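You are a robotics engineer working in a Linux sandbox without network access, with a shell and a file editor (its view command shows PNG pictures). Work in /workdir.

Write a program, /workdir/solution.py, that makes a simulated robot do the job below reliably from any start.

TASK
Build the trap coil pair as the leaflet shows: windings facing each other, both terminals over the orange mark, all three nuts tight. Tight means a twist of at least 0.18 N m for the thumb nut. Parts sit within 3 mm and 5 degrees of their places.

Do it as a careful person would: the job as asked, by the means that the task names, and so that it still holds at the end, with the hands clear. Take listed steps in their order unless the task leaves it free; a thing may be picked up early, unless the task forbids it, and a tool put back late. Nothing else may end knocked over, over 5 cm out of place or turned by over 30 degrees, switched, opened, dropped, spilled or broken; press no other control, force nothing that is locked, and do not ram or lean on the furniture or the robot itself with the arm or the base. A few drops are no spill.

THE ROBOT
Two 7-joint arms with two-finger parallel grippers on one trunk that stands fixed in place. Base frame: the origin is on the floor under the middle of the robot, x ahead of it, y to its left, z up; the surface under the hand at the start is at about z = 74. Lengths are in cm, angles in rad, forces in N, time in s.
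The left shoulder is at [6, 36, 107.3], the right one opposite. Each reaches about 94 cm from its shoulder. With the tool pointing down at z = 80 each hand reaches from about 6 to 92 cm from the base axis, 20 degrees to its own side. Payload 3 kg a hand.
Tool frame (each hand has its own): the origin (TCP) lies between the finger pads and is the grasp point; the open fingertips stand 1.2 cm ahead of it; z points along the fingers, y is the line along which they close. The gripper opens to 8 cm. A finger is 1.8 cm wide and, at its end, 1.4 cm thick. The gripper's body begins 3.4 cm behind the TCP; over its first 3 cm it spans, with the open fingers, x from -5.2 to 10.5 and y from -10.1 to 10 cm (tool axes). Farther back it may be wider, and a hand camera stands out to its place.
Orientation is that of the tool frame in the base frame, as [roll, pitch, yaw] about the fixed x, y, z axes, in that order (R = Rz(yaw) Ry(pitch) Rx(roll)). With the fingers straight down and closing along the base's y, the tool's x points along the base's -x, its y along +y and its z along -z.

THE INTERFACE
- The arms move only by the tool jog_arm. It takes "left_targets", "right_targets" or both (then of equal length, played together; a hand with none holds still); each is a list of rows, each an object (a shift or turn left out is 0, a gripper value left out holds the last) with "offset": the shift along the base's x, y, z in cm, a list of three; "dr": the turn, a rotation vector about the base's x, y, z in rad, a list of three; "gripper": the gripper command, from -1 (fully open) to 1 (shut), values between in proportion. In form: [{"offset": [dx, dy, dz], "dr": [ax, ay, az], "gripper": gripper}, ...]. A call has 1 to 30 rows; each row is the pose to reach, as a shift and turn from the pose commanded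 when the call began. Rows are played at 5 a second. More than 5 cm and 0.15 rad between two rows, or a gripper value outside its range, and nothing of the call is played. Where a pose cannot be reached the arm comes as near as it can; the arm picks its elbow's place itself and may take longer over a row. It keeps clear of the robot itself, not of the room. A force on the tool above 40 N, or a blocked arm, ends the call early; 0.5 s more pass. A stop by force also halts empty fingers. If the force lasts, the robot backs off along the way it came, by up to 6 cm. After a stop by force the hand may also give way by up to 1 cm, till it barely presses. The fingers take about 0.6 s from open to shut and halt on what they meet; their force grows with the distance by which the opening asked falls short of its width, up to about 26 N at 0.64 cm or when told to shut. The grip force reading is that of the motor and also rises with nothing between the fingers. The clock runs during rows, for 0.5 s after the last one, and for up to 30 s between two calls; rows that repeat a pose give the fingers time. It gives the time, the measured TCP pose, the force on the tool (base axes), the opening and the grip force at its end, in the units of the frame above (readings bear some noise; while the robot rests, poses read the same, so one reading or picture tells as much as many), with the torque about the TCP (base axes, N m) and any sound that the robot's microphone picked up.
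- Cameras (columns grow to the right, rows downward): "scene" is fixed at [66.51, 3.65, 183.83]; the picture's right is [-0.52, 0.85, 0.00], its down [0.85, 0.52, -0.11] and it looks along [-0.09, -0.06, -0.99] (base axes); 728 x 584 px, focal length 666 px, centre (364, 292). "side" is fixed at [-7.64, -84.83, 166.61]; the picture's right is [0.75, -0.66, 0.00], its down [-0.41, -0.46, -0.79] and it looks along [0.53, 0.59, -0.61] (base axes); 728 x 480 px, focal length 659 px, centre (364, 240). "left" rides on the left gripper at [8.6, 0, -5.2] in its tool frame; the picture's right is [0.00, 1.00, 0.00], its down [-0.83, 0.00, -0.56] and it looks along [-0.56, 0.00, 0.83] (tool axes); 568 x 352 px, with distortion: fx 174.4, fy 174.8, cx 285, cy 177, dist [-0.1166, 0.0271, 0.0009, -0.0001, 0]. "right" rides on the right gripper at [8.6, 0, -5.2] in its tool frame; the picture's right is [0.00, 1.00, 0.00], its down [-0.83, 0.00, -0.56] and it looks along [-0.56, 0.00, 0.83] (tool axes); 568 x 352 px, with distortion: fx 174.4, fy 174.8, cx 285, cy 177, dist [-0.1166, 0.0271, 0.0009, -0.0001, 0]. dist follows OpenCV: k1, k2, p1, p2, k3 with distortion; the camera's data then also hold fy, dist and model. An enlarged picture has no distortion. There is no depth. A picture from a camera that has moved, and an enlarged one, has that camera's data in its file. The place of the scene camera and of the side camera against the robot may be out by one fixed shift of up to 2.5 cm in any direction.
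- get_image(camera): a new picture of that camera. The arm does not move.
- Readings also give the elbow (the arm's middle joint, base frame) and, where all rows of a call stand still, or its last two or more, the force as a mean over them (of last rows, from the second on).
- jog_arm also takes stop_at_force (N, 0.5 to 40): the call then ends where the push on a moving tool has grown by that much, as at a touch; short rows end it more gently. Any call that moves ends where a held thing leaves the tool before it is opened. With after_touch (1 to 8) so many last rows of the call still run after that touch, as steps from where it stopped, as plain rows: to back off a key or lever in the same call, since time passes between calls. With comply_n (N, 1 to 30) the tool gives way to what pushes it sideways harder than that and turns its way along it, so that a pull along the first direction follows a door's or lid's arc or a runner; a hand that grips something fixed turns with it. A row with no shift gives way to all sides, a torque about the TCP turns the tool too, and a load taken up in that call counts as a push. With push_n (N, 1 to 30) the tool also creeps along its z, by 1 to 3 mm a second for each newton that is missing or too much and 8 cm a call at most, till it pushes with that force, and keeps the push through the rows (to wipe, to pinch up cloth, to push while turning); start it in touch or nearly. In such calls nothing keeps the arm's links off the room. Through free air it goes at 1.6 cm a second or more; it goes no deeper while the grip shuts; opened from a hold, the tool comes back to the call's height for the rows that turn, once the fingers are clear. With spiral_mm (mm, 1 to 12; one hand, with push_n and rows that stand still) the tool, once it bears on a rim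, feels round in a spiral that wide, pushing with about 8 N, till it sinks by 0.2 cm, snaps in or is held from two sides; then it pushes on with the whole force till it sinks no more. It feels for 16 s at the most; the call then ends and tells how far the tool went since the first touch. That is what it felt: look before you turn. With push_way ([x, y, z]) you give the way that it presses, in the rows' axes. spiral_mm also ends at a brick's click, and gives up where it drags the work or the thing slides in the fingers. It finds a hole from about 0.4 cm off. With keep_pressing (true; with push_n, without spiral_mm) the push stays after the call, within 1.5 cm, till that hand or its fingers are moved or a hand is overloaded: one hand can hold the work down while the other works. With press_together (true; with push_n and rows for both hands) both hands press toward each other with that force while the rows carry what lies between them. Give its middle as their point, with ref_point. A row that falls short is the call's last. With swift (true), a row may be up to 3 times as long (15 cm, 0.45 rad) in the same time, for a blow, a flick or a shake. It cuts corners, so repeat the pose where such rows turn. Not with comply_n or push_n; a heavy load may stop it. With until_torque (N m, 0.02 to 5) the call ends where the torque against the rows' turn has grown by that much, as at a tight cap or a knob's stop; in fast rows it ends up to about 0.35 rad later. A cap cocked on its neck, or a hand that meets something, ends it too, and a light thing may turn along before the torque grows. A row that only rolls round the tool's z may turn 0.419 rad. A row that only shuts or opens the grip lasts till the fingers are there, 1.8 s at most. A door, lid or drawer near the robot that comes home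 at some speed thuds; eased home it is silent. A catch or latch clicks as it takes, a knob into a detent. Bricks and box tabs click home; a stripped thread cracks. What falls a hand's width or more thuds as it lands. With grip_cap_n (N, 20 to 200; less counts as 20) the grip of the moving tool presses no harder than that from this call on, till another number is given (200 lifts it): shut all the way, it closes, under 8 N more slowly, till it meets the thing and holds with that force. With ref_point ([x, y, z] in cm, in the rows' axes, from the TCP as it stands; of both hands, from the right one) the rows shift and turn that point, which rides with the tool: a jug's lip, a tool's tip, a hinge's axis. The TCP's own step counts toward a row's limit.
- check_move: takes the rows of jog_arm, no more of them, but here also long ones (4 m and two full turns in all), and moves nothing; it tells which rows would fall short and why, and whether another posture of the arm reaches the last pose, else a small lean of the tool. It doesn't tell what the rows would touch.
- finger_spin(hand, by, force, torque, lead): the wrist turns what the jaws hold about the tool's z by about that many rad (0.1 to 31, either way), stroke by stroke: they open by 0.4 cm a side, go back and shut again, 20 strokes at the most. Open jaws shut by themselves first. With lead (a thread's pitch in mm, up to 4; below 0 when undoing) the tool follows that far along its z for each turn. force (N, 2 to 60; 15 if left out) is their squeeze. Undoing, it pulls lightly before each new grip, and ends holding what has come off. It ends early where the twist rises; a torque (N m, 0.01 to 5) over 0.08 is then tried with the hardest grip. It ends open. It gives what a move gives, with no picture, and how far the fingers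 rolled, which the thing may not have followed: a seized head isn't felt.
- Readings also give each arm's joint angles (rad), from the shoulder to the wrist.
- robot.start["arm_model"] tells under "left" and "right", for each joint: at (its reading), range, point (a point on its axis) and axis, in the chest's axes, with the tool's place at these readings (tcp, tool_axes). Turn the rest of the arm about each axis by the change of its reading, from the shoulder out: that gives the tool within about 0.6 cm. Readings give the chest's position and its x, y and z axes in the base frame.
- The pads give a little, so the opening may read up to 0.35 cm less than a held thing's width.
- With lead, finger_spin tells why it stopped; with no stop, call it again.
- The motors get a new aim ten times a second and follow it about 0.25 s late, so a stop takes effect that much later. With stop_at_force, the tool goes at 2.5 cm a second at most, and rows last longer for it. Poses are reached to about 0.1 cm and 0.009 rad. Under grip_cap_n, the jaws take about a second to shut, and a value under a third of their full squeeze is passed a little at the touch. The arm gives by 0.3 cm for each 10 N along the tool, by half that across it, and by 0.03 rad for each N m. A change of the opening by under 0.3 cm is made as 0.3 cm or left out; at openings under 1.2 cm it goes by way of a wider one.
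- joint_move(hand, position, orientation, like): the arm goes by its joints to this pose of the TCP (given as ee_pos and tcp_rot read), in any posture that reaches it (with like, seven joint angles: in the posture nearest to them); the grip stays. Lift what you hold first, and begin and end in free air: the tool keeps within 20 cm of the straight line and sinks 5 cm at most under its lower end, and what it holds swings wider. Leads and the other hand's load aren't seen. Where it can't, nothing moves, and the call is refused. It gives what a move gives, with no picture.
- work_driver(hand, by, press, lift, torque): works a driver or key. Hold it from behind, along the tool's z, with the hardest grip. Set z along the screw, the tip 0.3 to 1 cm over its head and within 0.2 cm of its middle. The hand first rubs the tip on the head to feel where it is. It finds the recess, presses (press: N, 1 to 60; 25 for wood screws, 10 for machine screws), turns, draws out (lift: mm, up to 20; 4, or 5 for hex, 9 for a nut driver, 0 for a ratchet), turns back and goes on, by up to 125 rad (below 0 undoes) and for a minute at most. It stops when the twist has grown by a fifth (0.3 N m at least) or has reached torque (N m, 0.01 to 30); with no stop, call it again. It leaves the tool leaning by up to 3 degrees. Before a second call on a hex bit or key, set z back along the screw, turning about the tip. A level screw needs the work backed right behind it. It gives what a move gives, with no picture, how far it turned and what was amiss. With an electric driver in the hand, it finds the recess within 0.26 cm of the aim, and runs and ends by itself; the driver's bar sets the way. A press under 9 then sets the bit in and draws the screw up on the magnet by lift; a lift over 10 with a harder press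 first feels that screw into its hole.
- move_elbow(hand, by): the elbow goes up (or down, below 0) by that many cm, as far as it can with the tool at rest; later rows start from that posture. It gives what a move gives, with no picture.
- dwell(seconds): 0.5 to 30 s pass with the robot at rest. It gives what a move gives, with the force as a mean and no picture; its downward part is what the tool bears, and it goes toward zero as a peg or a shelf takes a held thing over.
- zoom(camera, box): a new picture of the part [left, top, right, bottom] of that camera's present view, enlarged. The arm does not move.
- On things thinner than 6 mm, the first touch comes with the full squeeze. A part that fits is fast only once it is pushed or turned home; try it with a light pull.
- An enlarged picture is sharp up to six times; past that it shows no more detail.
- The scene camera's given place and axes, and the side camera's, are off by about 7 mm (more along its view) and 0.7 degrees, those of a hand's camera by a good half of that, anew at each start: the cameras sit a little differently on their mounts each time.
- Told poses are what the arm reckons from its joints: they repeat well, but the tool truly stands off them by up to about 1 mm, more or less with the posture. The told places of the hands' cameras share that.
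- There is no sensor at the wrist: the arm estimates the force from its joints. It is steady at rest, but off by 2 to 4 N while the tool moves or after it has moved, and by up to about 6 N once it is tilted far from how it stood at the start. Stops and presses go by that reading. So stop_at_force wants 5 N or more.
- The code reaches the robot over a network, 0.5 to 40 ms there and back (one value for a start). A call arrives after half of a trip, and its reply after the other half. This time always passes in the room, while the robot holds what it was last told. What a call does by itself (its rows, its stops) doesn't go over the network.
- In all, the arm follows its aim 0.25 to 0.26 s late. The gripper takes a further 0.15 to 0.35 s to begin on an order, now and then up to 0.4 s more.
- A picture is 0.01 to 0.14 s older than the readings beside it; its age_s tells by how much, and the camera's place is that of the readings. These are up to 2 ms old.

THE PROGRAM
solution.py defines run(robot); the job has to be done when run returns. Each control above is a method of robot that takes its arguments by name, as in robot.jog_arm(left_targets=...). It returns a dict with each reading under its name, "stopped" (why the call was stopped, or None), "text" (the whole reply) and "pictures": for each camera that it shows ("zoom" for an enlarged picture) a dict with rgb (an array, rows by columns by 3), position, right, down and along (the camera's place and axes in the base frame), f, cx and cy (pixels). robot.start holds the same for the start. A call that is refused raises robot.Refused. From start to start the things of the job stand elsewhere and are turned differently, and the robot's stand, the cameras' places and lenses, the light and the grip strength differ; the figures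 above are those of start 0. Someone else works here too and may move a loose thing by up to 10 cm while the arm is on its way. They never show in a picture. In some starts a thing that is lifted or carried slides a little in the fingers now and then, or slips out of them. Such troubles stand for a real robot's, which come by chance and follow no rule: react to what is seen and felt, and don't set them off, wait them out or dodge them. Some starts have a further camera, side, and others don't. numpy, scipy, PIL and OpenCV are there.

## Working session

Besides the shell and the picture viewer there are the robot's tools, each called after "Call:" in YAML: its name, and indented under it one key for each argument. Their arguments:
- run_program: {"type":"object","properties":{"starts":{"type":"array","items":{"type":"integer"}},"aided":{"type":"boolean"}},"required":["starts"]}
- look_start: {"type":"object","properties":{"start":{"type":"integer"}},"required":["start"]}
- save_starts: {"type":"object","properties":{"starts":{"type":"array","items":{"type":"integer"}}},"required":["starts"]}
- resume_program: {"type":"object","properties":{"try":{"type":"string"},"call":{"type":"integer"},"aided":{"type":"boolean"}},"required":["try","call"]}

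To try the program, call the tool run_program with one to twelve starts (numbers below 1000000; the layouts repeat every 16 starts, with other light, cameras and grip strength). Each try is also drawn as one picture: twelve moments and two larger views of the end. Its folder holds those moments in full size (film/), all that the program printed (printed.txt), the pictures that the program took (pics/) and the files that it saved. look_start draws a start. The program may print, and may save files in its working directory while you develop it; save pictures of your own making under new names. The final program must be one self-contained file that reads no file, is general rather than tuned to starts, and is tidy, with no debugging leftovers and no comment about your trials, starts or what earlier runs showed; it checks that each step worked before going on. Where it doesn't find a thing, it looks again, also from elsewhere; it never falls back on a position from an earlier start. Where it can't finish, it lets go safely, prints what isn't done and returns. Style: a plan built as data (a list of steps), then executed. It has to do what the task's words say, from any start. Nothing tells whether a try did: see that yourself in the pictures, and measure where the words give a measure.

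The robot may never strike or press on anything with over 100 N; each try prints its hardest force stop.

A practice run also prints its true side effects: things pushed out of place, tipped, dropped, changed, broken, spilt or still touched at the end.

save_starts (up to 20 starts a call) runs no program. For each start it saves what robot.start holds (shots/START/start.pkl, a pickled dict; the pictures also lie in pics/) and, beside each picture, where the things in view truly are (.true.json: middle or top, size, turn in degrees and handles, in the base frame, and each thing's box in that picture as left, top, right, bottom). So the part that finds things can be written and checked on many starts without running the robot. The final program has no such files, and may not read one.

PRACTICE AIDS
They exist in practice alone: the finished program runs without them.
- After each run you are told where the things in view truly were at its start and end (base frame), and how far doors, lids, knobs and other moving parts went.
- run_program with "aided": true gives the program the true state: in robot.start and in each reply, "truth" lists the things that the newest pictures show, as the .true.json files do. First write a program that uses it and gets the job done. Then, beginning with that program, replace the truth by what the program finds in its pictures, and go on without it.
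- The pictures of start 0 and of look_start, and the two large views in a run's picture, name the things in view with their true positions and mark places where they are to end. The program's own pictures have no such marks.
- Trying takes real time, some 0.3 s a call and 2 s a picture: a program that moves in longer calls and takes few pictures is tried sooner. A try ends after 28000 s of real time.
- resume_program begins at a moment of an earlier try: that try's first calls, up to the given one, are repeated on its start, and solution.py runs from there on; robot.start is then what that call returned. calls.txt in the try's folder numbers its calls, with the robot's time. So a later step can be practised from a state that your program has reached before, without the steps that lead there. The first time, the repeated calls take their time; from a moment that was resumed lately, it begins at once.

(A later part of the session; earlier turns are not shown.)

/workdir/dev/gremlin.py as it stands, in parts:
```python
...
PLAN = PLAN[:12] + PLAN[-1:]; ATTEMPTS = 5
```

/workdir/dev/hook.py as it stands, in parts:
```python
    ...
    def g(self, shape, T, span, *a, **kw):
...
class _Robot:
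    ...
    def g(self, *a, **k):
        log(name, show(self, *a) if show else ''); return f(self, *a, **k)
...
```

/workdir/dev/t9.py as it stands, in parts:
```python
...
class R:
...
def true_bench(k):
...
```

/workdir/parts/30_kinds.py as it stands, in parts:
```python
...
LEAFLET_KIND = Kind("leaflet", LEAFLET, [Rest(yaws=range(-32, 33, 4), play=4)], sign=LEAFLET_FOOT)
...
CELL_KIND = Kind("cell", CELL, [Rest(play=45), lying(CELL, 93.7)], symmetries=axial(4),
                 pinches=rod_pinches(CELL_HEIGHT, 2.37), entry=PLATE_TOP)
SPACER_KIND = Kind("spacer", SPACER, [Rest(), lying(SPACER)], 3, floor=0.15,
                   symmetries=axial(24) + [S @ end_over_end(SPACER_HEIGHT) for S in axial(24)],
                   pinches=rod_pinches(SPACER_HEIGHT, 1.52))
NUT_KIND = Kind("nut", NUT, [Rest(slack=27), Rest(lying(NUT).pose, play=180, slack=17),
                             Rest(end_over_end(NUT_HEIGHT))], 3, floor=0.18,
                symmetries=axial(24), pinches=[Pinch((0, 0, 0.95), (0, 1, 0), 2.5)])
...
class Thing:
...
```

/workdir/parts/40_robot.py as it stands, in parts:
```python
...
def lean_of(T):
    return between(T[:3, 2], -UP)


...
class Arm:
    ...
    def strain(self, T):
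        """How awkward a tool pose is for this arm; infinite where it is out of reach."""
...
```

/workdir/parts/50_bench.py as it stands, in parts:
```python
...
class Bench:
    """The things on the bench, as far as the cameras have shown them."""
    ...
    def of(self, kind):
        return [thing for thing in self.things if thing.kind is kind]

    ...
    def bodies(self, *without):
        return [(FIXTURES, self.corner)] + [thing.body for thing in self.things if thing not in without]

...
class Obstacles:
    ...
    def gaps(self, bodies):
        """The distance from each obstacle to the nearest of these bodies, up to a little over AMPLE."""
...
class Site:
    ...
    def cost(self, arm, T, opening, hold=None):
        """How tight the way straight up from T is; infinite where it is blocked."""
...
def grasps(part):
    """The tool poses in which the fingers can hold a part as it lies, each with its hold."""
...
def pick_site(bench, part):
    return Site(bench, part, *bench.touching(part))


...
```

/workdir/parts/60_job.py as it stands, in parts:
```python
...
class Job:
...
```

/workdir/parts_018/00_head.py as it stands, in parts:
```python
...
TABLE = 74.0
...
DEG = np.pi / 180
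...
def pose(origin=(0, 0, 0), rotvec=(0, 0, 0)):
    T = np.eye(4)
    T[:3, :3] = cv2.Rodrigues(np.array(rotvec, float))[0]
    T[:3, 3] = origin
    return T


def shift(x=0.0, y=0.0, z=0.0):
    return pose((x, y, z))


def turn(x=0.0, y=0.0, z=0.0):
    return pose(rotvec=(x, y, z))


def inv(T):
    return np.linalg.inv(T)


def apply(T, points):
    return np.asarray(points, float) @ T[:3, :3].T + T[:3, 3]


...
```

View /workdir/tmp/a.jpg

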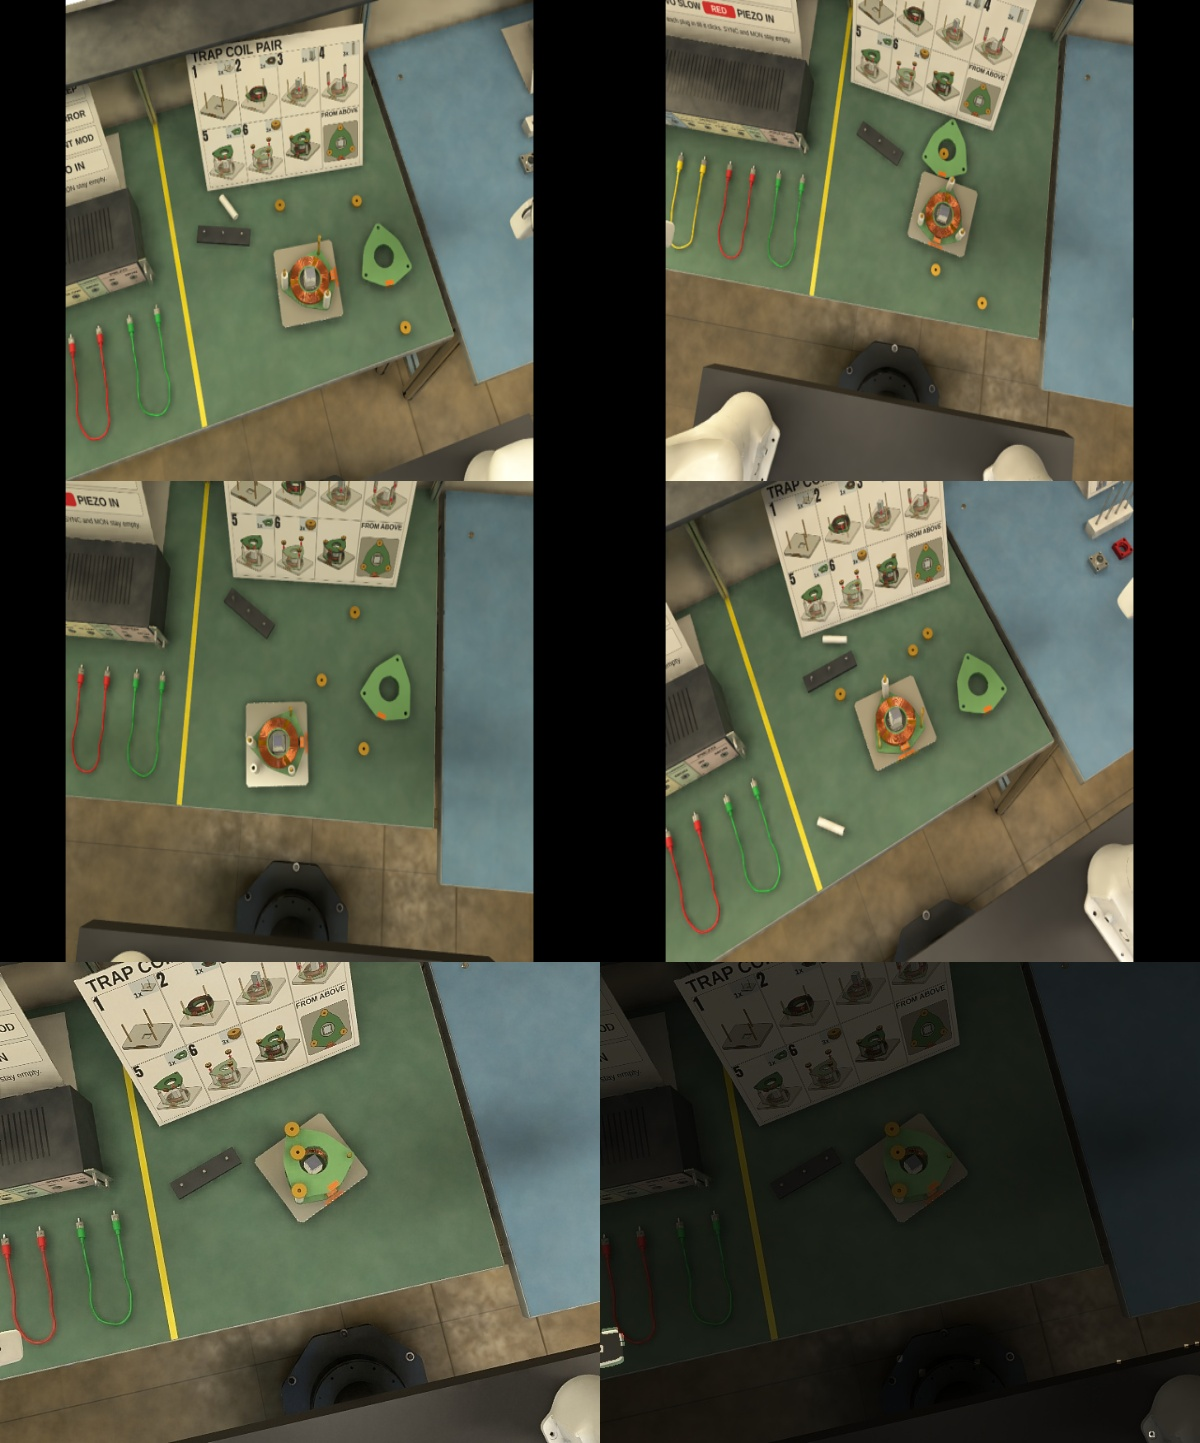

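```bash
cd /workdir/dev; cat > t21.py <<'E'
from t9 import *
def cases(k,n,rng):
    b0=true_bench(k); job=Job(R(k))
    for a in job.arms: a.tool=a.home
    for kind in (CELL_KIND,SPACER_KIND,NUT_KIND):
        for _ in range(n):
            b=Bench(b0.corner,[Thing(t.kind,t.pose,t.shape) for t in b0.things])
            steps=[st for st in PLAN[3:12]]; idx=rng.choice([i for i,st in enumerate(steps) if st.arguments[1] is kind])
            for st in steps[:idx]:
                name,kd,seat=st.arguments
                if b.of(kd): b.things.remove(max(b.of(kd),key=lambda p:np.hypot(*p.pose[:2,3])))
                b.seat(name,kd,seat)
            if not b.of(kind): continue
            part=max(b.of(kind),key=lambda p:np.hypot(*p.pose[:2,3])); b.things.remove(part)
            obs=Obstacles(b.bodies())
            for _ in range(50):
                T=shift(*(part.pose[:2,3]+rng.normal(0,4,2)),TABLE)@turn(z=rng.uniform(0,7))@kind.rests[1 if kind is not NUT_KIND else rng.choice([0,0,2])].pose
                if obs.gaps([(kind.shape,T)]).min()>0 and T[1,3]>b.corner[1,3]+2 and T[0,3]>b.corner[0,3]+2: break
            part=Thing(kind,T,kind.shape); b.things.append(part)
            yield job,b,part,steps[idx].arguments[2]
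def feasible(job,b,part,extra=1.5):
    site=pick_site(b,part)
    for T,hold in sorted(grasps(part),key=lambda g:lean_of(g[0])):
        for arm in job.arms:
            if lean_of(T)<32*DEG and np.isfinite(arm.strain(T)) and np.isfinite(site.cost(arm,T,hold.width+extra,hold)): return True
    return False
if __name__=='__main__':
    res={}
    for k in map(int,sys.argv[1:]):
        for job,b,part,seat in cases(k,8,np.random.default_rng(k)):
            r=[feasible(job,b,part)]
            r.append(r[0] or feasible(job,b,part,.8))
            bb=Bench(b.corner,[t for t in b.things if t is part or not t.kind.pinches or t.kind is SPACER_KIND]); r.append(r[0] or feasible(job,bb,part))
            old=b.touching; b.touching=lambda p:[t for t in b.things if t is not p and t.kind is not LEAFLET_KIND]; r.append(r[1] or feasible(job,b,part,.8)); b.touching=old
            def obl():
                for a in (20,-20,35,-35):
                    m=pose(apply(part.pose,part.shape.middle)); p2=Thing(part.kind,m@turn(z=a*DEG)@inv(m)@part.pose,part.shape); site=pick_site(b,part)
                    for T,hold in grasps(p2):
                        if lean_of(T)<32*DEG and hold.width<4 and np.hypot(*(T[:2,3]-m[:2,3]))<.6:
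                            for arm in job.arms:
                                if np.isfinite(arm.strain(T)) and np.isfinite(site.cost(arm,T,hold.width/np.cos(a*DEG)+1.8*abs(np.tan(a*DEG))+.8,hold)): return True
                return False
            r.append(r[3] or obl())
            res.setdefault(part.kind.name,[]).append(r)
            if not r[0]: print(k,part.kind.name,apply(part.pose,part.shape.middle).round(1),r,sorted((round(float(Obstacles([t.body]).gaps([part.body])[0]),1),t.kind.name) for t in b.things if t is not part)[:2],flush=True)
    for n,r in res.items(): print(n,len(r),np.mean(r,0))
E
(timeout 570 python t21.py 0 2 4 6 8 10 12 14 > /tmp/a.txt 2>&1 & timeout 570 python t21.py 1 3 5 7 9 11 13 15 > /tmp/b.txt 2>&1; wait); cat /tmp/a.txt /tmp/b.txt | sed 's/True/1/g;s/False/0/g' | cut -c1-110
```

```text
0 spacer [73.4 27.4 74.8] [0, 0, 0, 0, 0] [(1.1, 'spacer stand'), (2.0, 'base')]
0 spacer [70.9 15.1 74.8] [0, 0, 0, 1, 1] [(0.3, 'spacer stand'), (2.0, 'base')]
0 nut [ 78.1 -25.8  74.7] [0, 0, 0, 0, 1] [(2.0, 'base'), (2.0, 'leaflet')]
0 nut [ 88.6 -30.3  74.7] [0, 0, 0, 0, 0] [(2.0, 'base'), (2.0, 'leaflet')]
2 spacer [67.5  9.6 74.8] [0, 0, 1, 1, 1] [(0.2, 'spacer stand'), (1.9, 'nut')]
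6 spacer [65.6 15.9 74.8] [0, 0, 0, 1, 1] [(2.0, 'base'), (2.0, 'nut')]
6 spacer [77.3 16.1 74.8] [0, 0, 0, 0, 1] [(0.1, 'spacer stand'), (2.0, 'base')]
8 nut [ 87.3 -22.3  74.7] [0, 0, 0, 0, 1] [(2.0, 'base'), (2.0, 'nut')]
10 spacer [64.7 20.7 74.8] [0, 0, 0, 0, 1] [(2.0, 'base'), (2.0, 'leaflet')]
10 spacer [76.5 14.  74.8] [0, 0, 0, 0, 0] [(0.7, 'leaflet'), (2.0, 'base')]
10 spacer [68.8 23.3 74.8] [0, 0, 0, 0, 0] [(1.3, 'spacer stand'), (2.0, 'base')]
10 spacer [73.2  9.6 74.8] [0, 0, 0, 0, 1] [(0.2, 'spacer stand'), (2.0, 'base')]
10 nut [ 47.5 -11.6  74.7] [0, 0, 0, 1, 1] [(0.4, 'base'), (2.0, 'leaflet')]
12 spacer [74.7 33.7 74.8] [0, 0, 0, 0, 0] [(0.8, 'leaflet'), (2.0, 'base')]
12 spacer [62.  17.1 74.8] [0, 1, 0, 1, 1] [(0.2, 'base'), (1.6, 'spacer stand')]
12 spacer [71.2 12.8 74.8] [0, 0, 0, 1, 1] [(0.6, 'base'), (2.0, 'leaflet')]
12 spacer [72.9 27.6 74.8] [0, 0, 0, 0, 1] [(0.7, 'spacer stand'), (2.0, 'base')]
cell 64 [1. 1. 1. 1. 1.]
spacer 64 [0.797 0.812 0.812 0.875 0.938]
nut 64 [0.938 0.938 0.938 0.953 0.984]
1 spacer [81.5 20.3 74.8] [0, 0, 0, 0, 0] [(2.0, 'base'), (2.0, 'nut')]
1 spacer [85.7 10.  74.8] [0, 0, 0, 0, 1] [(2.0, 'base'), (2.0, 'nut')]
1 spacer [84.8  4.  74.8] [0, 0, 0, 0, 0] [(2.0, 'base'), (2.0, 'nut')]
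3 cell [ 57.6 -19.7  75.4] [0, 0, 1, 1, 1] [(0.4, 'upper coil'), (2.0, 'base')]
3 spacer [70.7 19.5 74.8] [0, 0, 0, 0, 0] [(0.2, 'spacer stand'), (2.0, 'base')]
3 spacer [74.5 10.2 74.8] [0, 0, 0, 1, 1] [(0.5, 'spacer stand'), (2.0, 'base')]
3 spacer [65.4  7.4 74.8] [0, 0, 0, 1, 1] [(0.5, 'spacer stand'), (2.0, 'base')]
3 spacer [74.5 20.1 74.8] [0, 0, 0, 0, 1] [(0.2, 'spacer stand'), (2.0, 'base')]
5 spacer [75.3 10.5 74.8] [0, 1, 0, 1, 1] [(0.3, 'spacer stand'), (1.5, 'spacer')]
5 spacer [85.5 18.3 74.8] [0, 0, 0, 0, 0] [(2.0, 'base'), (2.0, 'nut')]
5 spacer [83.1 19.4 74.8] [0, 0, 0, 0, 0] [(0.6, 'spacer stand'), (2.0, 'base')]
5 spacer [84.6  9.1 74.8] [0, 0, 0, 0, 0] [(0.9, 'spacer stand'), (2.0, 'base')]
7 spacer [73.  28.7 74.8] [0, 0, 0, 0, 0] [(2.0, 'base'), (2.0, 'nut')]
7 spacer [72.2 27.3 74.8] [0, 0, 0, 0, 0] [(2.0, 'base'), (2.0, 'nut')]
9 spacer [59.8 21.3 74.8] [0, 0, 0, 1, 1] [(0.4, 'spacer stand'), (2.0, 'base')]
11 cell [63.3 -0.7 75.4] [0, 0, 1, 1, 1] [(0.3, 'nut'), (0.5, 'base')]
15 spacer [58.5 21.7 74.8] [0, 0, 0, 0, 1] [(2.0, 'base'), (2.0, 'nut')]
15 spacer [71.1 20.8 74.8] [0, 0, 0, 0, 0] [(1.4, 'spacer stand'), (2.0, 'base')]
15 spacer [73.6 23.9 74.8] [0, 0, 0, 0, 0] [(2.0, 'base'), (2.0, 'nut')]
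15 spacer [59.  19.5 74.8] [0, 0, 0, 0, 1] [(2.0, 'base'), (2.0, 'nut')]
cell 64 [0.969 0.969 1.    1.    1.   ]
spacer 64 [0.719 0.734 0.719 0.781 0.844]
nut 64 [1. 1. 1. 1. 1.]
```

```bash
cd /workdir && ls && wc -l parts/*.py && cat parts/00_head.py parts/10_shapes.py
```

```text
dev
parts
parts_017
parts_018
pics
runs
shots
solution.py
start0
tmp
   76 parts/00_head.py
  223 parts/10_shapes.py
  334 parts/20_vision.py
  113 parts/30_kinds.py
  192 parts/40_robot.py
  235 parts/50_bench.py
  438 parts/60_job.py
   51 parts/70_plan.py
 1662 total
"""Build the trap coil pair: lower coil, cell, three spacers, upper coil, three nuts.

Parts are found by fitting their known shapes to the camera pictures. Lengths are in cm,
angles in rad, forces in N; a pose is a 4 x 4 matrix in the robot's base frame.
"""
import functools
import itertools
from collections import namedtuple
from dataclasses import dataclass

import cv2
import numpy as np
from scipy.spatial import ConvexHull, cKDTree
from scipy.spatial.transform import Rotation

TABLE = 74.0
UP = np.array([0.0, 0.0, 1.0])
DEG = np.pi / 180


# ---------------------------------------------------------------- poses

def pose(origin=(0, 0, 0), rotvec=(0, 0, 0)):
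    T = np.eye(4)
    T[:3, :3] = cv2.Rodrigues(np.array(rotvec, float))[0]
    T[:3, 3] = origin
    return T


def shift(x=0.0, y=0.0, z=0.0):
    return pose((x, y, z))


def turn(x=0.0, y=0.0, z=0.0):
    return pose(rotvec=(x, y, z))


def inv(T):
    return np.linalg.inv(T)


def apply(T, points):
    return np.asarray(points, float) @ T[:3, :3].T + T[:3, 3]


def rotvec(T):
    return Rotation.from_matrix(T[:3, :3]).as_rotvec()


def wrap(angle):
    return (angle + np.pi) % (2 * np.pi) - np.pi


def unit(v):
    return v / np.maximum(np.linalg.norm(v, axis=-1, keepdims=True), 1e-9)


def around(radius, angles):
    return radius * np.stack([np.cos(angles), np.sin(angles)], -1)


def apart(A, B):
    """Level distance between the origins of two poses."""
    return float(np.hypot(*(A[:2, 3] - B[:2, 3])))


def turned_by(A, B):
    """Angle of the turn between two poses."""
    return float(np.linalg.norm(rotvec(A @ inv(B))))


def between(a, b):
    """Angle between two directions."""
    return float(np.arccos(np.clip(unit(a) @ unit(b), -1, 1)))


# ---------------------------------------------------------------- shapes

def rectangle(x0, x1, y0, y1):
    return [(x0, y0), (x1, y0), (x1, y1), (x0, y1)]


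def square(half):
    return rectangle(-half, half, -half, half)


def trace(outline, step):
    """Points and tangents along a circle (x, y, radius) or a polygon."""
    if np.ndim(outline) == 1:
        count = max(12, int(2 * np.pi * outline[2] / step))
        angles = np.arange(count) * 2 * np.pi / count
        return outline[:2] + around(outline[2], angles), around(1, angles + np.pi / 2)
    points, tangents = [], []
    for a, b in zip(outline, np.roll(outline, -1, 0)):
        count = max(1, round(np.linalg.norm(b - a) / step))
        points.append(a + (b - a) * (np.arange(count)[:, None] + 0.5) / count)
        tangents.append(np.tile(unit(b - a), (count, 1)))
    return np.vstack(points), np.vstack(tangents)


def at_height(xy, z):
    return np.column_stack([xy, np.full(len(xy), float(z))])


def circle_span(start, way, circle, radius):
    """Where rays enter and leave an endless upright cylinder."""
    p, d = start[:, :2] - circle[:2], way[:, :2]
    a, b = (d * d).sum(1) + 1e-12, (p * d).sum(1)
    square_root = b * b - a * ((p * p).sum(1) - radius ** 2)
    root = np.where(square_root > 0, np.sqrt(np.abs(square_root)), -np.inf)
    return (-b - root) / a, (-b + root) / a


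class Prism:
    """A circle or convex polygon drawn out from z0 to z1, with round holes through it.

    `edges` names those that show in pictures: bottom, top and sides.
    """

    def __init__(self, outline, z0, z1, colour=None, holes=(), edges="bts", step=0.6):
        self.z0, self.z1, self.colour, self.edges = z0, z1, colour, edges
        self.outline = np.array(outline, float)
        self.holes = [np.array(hole, float) for hole in holes]
        self.round = self.outline.ndim == 1
        self.planes = np.array([[0, 0, 1, -z1], [0, 0, -1, z0]], float)
        if not self.round:
            hull = ConvexHull(self.outline)
            self.outline = self.outline[hull.vertices]
            self.planes = np.vstack([self.planes, np.insert(hull.equations, 2, 0, 1)])
        rims = [trace(line, step / 6) for line in [self.outline] + self.holes]
        self.rim, self.rim_way = (np.vstack(part) for part in zip(*rims))
        wall = np.vstack([trace(line, step)[0] for line in [self.outline] + self.holes])
        face = np.array(list(itertools.product(*(
            np.linspace(a, b, int((b - a) / step) + 4) for a, b in zip(wall.min(0), wall.max(0))))))
        face = face[self.flat_distance(face) < -0.1]
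        levels = np.linspace(z0, z1, int((z1 - z0) / step) + 3)
        self.skin = np.vstack([at_height(face, z0), at_height(face, z1)]
                              + [at_height(wall, z) for z in levels[1:-1]])
        self.cloud = np.vstack([self.skin, at_height(wall, z0), at_height(wall, z1)])

    def flat_distance(self, xy):
        if self.round:
            distance = np.hypot(*(xy - self.outline[:2]).T) - self.outline[2]
        else:
            distance = (xy @ self.planes[2:, :2].T + self.planes[2:, 3]).max(1)
        for hole in self.holes:
            distance = np.maximum(distance, hole[2] - np.hypot(*(xy - hole[:2]).T))
        return distance

    def distance(self, points):
        flat = self.flat_distance(points[:, :2])
        tall = np.maximum(self.z0 - points[:, 2], points[:, 2] - self.z1)
        return np.hypot(np.maximum(flat, 0), np.maximum(tall, 0)) + np.minimum(np.maximum(flat, tall), 0)

    def hides(self, points, eye, grow):
        way = eye - points
        slope = way @ self.planes[:, :3].T + 1e-12
        cut = (grow - points @ self.planes[:, :3].T - self.planes[:, 3]) / slope
        enter, leave = np.where(slope < 0, cut, 0).max(1), np.where(slope > 0, cut, 1).min(1)
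        if self.round:
            a, b = circle_span(points, way, self.outline, self.outline[2] + grow)
            enter, leave = np.maximum(enter, a), np.minimum(leave, b)
        hit = leave > enter
        for hole in self.holes:
            a, b = circle_span(points, way, hole, hole[2] - grow)
            hit &= (a > enter) | (b < leave)
        return hit

    def contour(self, eye):
        """Points and tangents of the edges, with the sides as they stand out for this eye."""
        lines = [(at_height(self.rim, z), at_height(self.rim_way, 0))
                 for z, letter in ((self.z0, "b"), (self.z1, "t")) if letter in self.edges]
        feet = self.outline if len(self.outline) == 4 else []
        if self.round:
            towards = eye[:2] - self.outline[:2]
            spread = np.arccos(min(1, self.outline[2] / max(np.hypot(*towards), 1e-6)))
            feet = self.outline[:2] + around(
                self.outline[2], np.arctan2(towards[1], towards[0]) + np.array([-spread, spread]))
        levels = np.arange(self.z0 + 0.1, self.z1 - 0.05, 0.1)
        if "s" in self.edges:
            lines += [(np.column_stack([np.tile(foot, (len(levels), 1)), levels]),
                       np.tile(UP, (len(levels), 1))) for foot in feet]
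        return lines


class Shape:
    """A rigid body made of prisms and other shapes, each given alone or as (piece, pose)."""

    def __init__(self, *pieces):
        self.pieces = []
        for piece in pieces:
            piece, T = piece if isinstance(piece, tuple) else (piece, np.eye(4))
            inner = piece.pieces if isinstance(piece, Shape) else [(piece, np.eye(4), None)]
            self.pieces += [(prism, T @ L, inv(T @ L)) for prism, L, _ in inner]
        self.cloud = np.vstack([apply(T, prism.cloud) for prism, T, _ in self.pieces])
        self.middle = (self.cloud.min(0) + self.cloud.max(0)) / 2
        self.radius = float(np.linalg.norm(self.cloud - self.middle, axis=1).max())

    def distance(self, points):
        return np.min([prism.distance(apply(back, points)) for prism, _, back in self.pieces], 0)

    def hides(self, points, eye, grow=-0.03):
        return np.any([prism.hides(apply(back, points), apply(back, eye), grow)
                       for prism, _, back in self.pieces], 0)

    def contour(self, eye):
        lines = [(apply(T, points), ways @ T[:3, :3].T) for prism, T, back in self.pieces
                 for points, ways in prism.contour(apply(back, eye))]
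        points, ways = (np.vstack(part) for part in zip(*lines))
        seen = ~self.hides(points, eye)
        return points[seen], ways[seen]

    def skin(self, eye):
        """The visible surface, as {colour: points}."""
        patches = {}
        for prism, T, _ in self.pieces:
            if prism.colour:
                patches.setdefault(prism.colour, []).append(apply(T, prism.skin))
        patches = {colour: np.vstack(points) for colour, points in patches.items()}
        return {colour: points[~self.hides(points, eye)] for colour, points in patches.items()}


# Base and coil have their origin under the middle of the stud circle, with mark and terminal at -y.
STUD_ANGLES = np.array([90, 210, 330]) * DEG
STUDS = around(6.2, STUD_ANGLES)
PLATE_TOP, POCKET_FLOOR, STUD_TOP = 1.5, 0.9, 10.3
FLANGE, COIL_HEIGHT, BORE = 0.5, 1.8, 2.5
SPACER_HEIGHT, CELL_HEIGHT, NUT_HEIGHT = 6.2, 5.6, 1.4
STACK_TOP = PLATE_TOP + 2 * FLANGE + SPACER_HEIGHT
STAND_TOP, PEGS = 0.8, (-4.8, 0.0, 4.8)

STUD = Shape(Prism((0, 0, 0.31), PLATE_TOP, STUD_TOP - 0.3, "brass", edges="s", step=0.4),
             Prism((0, 0, 0.17), STUD_TOP - 0.3, STUD_TOP, edges="t", step=0.3))
BASE = Shape(
    Prism([(x, y) for x, ys in ((7.3, (-7, 8)), (8, (-6.3, 7.3))) for x in (x, -x) for y in ys],
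          0, PLATE_TOP, "pale", step=1.0),
    Prism(square(1.65), PLATE_TOP, PLATE_TOP, edges="t"),
    Prism(rectangle(-2, 2, -7, -6.4), PLATE_TOP, PLATE_TOP + 0.01, "red", edges="t"),
    *((STUD, shift(*stud)) for stud in STUDS))
COIL_OUTLINE = np.vstack([stud + around(1.0, angle + np.arange(-2, 3) * 30 * DEG)
                          for stud, angle in zip(STUDS, STUD_ANGLES)]
                         + [around(5.2, np.arange(24) * 15 * DEG), [(-1.2, -6.2), (1.2, -6.2)]])
COIL = Shape(
    Prism(COIL_OUTLINE, 0, FLANGE, "lime", [(0, 0, BORE)] + [(*stud, 0.34) for stud in STUDS]),
    Prism((0, 0, 4.79), FLANGE, COIL_HEIGHT - 0.1, "red", [(0, 0, 2.8)]),
    Prism((0, 0, 2.8), FLANGE, COIL_HEIGHT, None, [(0, 0, BORE)], edges="t"),
    Prism(rectangle(-1, 1, -6.1, -5.2), FLANGE, 1.5, "red"),
    Prism(rectangle(-1, 1, -6.1, -5.2), -0.01, 0, "red", edges="b"))
TURNED_COIL = Shape((COIL, shift(z=COIL_HEIGHT) @ turn(y=np.pi)))
CELL = Shape(Prism(square(1.5), 0, 1.0, "glass"), Prism((0, 0, 0.8), 1.0, 1.4, edges=""),
             Prism(square(1.2), 1.4, CELL_HEIGHT, "glass"))
SPACER = Shape(Prism((0, 0, 0.79), 0, SPACER_HEIGHT, "pale", step=0.4))
NUT = Shape(Prism((0, 0, 0.85), 0, 0.5, "brass", [(0, 0, 0.33)], step=0.4),
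            Prism((0, 0, 1.27), 0.5, NUT_HEIGHT, "brass", [(0, 0, 0.33)], step=0.4))
STAND = Shape(Prism(rectangle(-6.8, 6.8, -1.8, 1.8), 0, STAND_TOP, "dark"),
              *(Prism((x, 0, 0.25), STAND_TOP, 2.2, edges="") for x in PEGS))
# The leaflet has its origin at the middle of its lower edge and leans back along +x.
LEANING = pose((0, 0, 0.2), (0, -54 * DEG, 0))
LEAFLET = Shape((Prism(rectangle(0, 32.5, -21, 21), -0.3, 0, "pale", edges="t", step=1.5), LEANING))
LEAFLET_FOOT = Shape(
    *((Prism(rectangle(0.3, 4, *ys), -0.3, 0, "pale", step=0.9), LEANING) for ys in ((-21, -16), (16, 21))),
    *((Prism(rectangle(0.3, 4, *ys), -0.3, 0, "mat", step=0.9), LEANING) for ys in ((-24, -21), (21, 24))),
    Prism(rectangle(-2.5, -0.3, -21, 21), -0.1, 0, "mat", step=3.0))


def slab(x, y, z):
    return Prism(rectangle(*x, *y), *z, edges="", step=2.0)


# The bench's shelf and the instruments beyond its tape, from the near right corner of its top.
FIXTURES = Shape(slab((50.5, 75), (-3, 110), (35, 39)), slab((27, 52), (69, 110), (0, 11)),
                 slab((52, 75), (66, 110), (0, 30)))


def fingers(opening):
    """Both fingers in the tool frame, each drawn in the y-z plane."""
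    half = opening / 2
    pad = [(half, 1.2), (half + 1.35, 1.2), (half + 1.35, -0.6), (half, -0.6)]
    shank = [(half + 0.8, -0.6), (half + 1.4, -0.6), (half + 2.5, -2.3),
             (half + 2.5, -3.5), (half + 1.0, -3.5), (half + 1.0, -2.2)]
    across = pose(rotvec=unit(np.ones(3)) * 120 * DEG)
    return Shape(*((Prism(outline, -width, width, edges="", step=0.9), turn(z=side) @ across)
                   for outline, width in ((pad, 0.9), (shank, 1.05)) for side in (0, np.pi)))


PALM = Shape(slab((-1.7, 1.7), (-10.1, 10.1), (-5.0, -3.4)),
             Prism([(x, y) for w, h in ((2.0, 10.1), (2.7, 2.5)) for x in (w, -w) for y in (h, -h)],
                   -7.6, -4.4, edges="", step=2.0),
             Prism([(x, y) for w, h in ((2.2, 10.4), (3.2, 3.0)) for x in (w, -w) for y in (h, -h)],
                   -12.6, -7.6, edges="", step=2.0))
HAND = Shape(PALM,
             slab((-5.3, -2.6), (-1.7, 1.7), (-8.7, -4.6)),
             (slab((-1.5, 1.5), (-1.6, 1.6), (-1.4, 1.4)), pose((9.5, 0, -6.8), (0, -34 * DEG, 0))),
             (slab((-3.8, 3.8), (-0.7, 0.7), (-0.7, 0.7)), pose((5.8, 0, -8.5), (0, -23 * DEG, 0))),
             Prism((0, 0, 9.5), -16.0, -11.5, edges="", step=3.0),
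             Prism((0, 0, 5.5), -29.5, -16.0, edges="", step=3.0))
WRIST = Shape(Prism((0, 0, 6.0), -12.0, 12.0, edges="", step=3.0))
```

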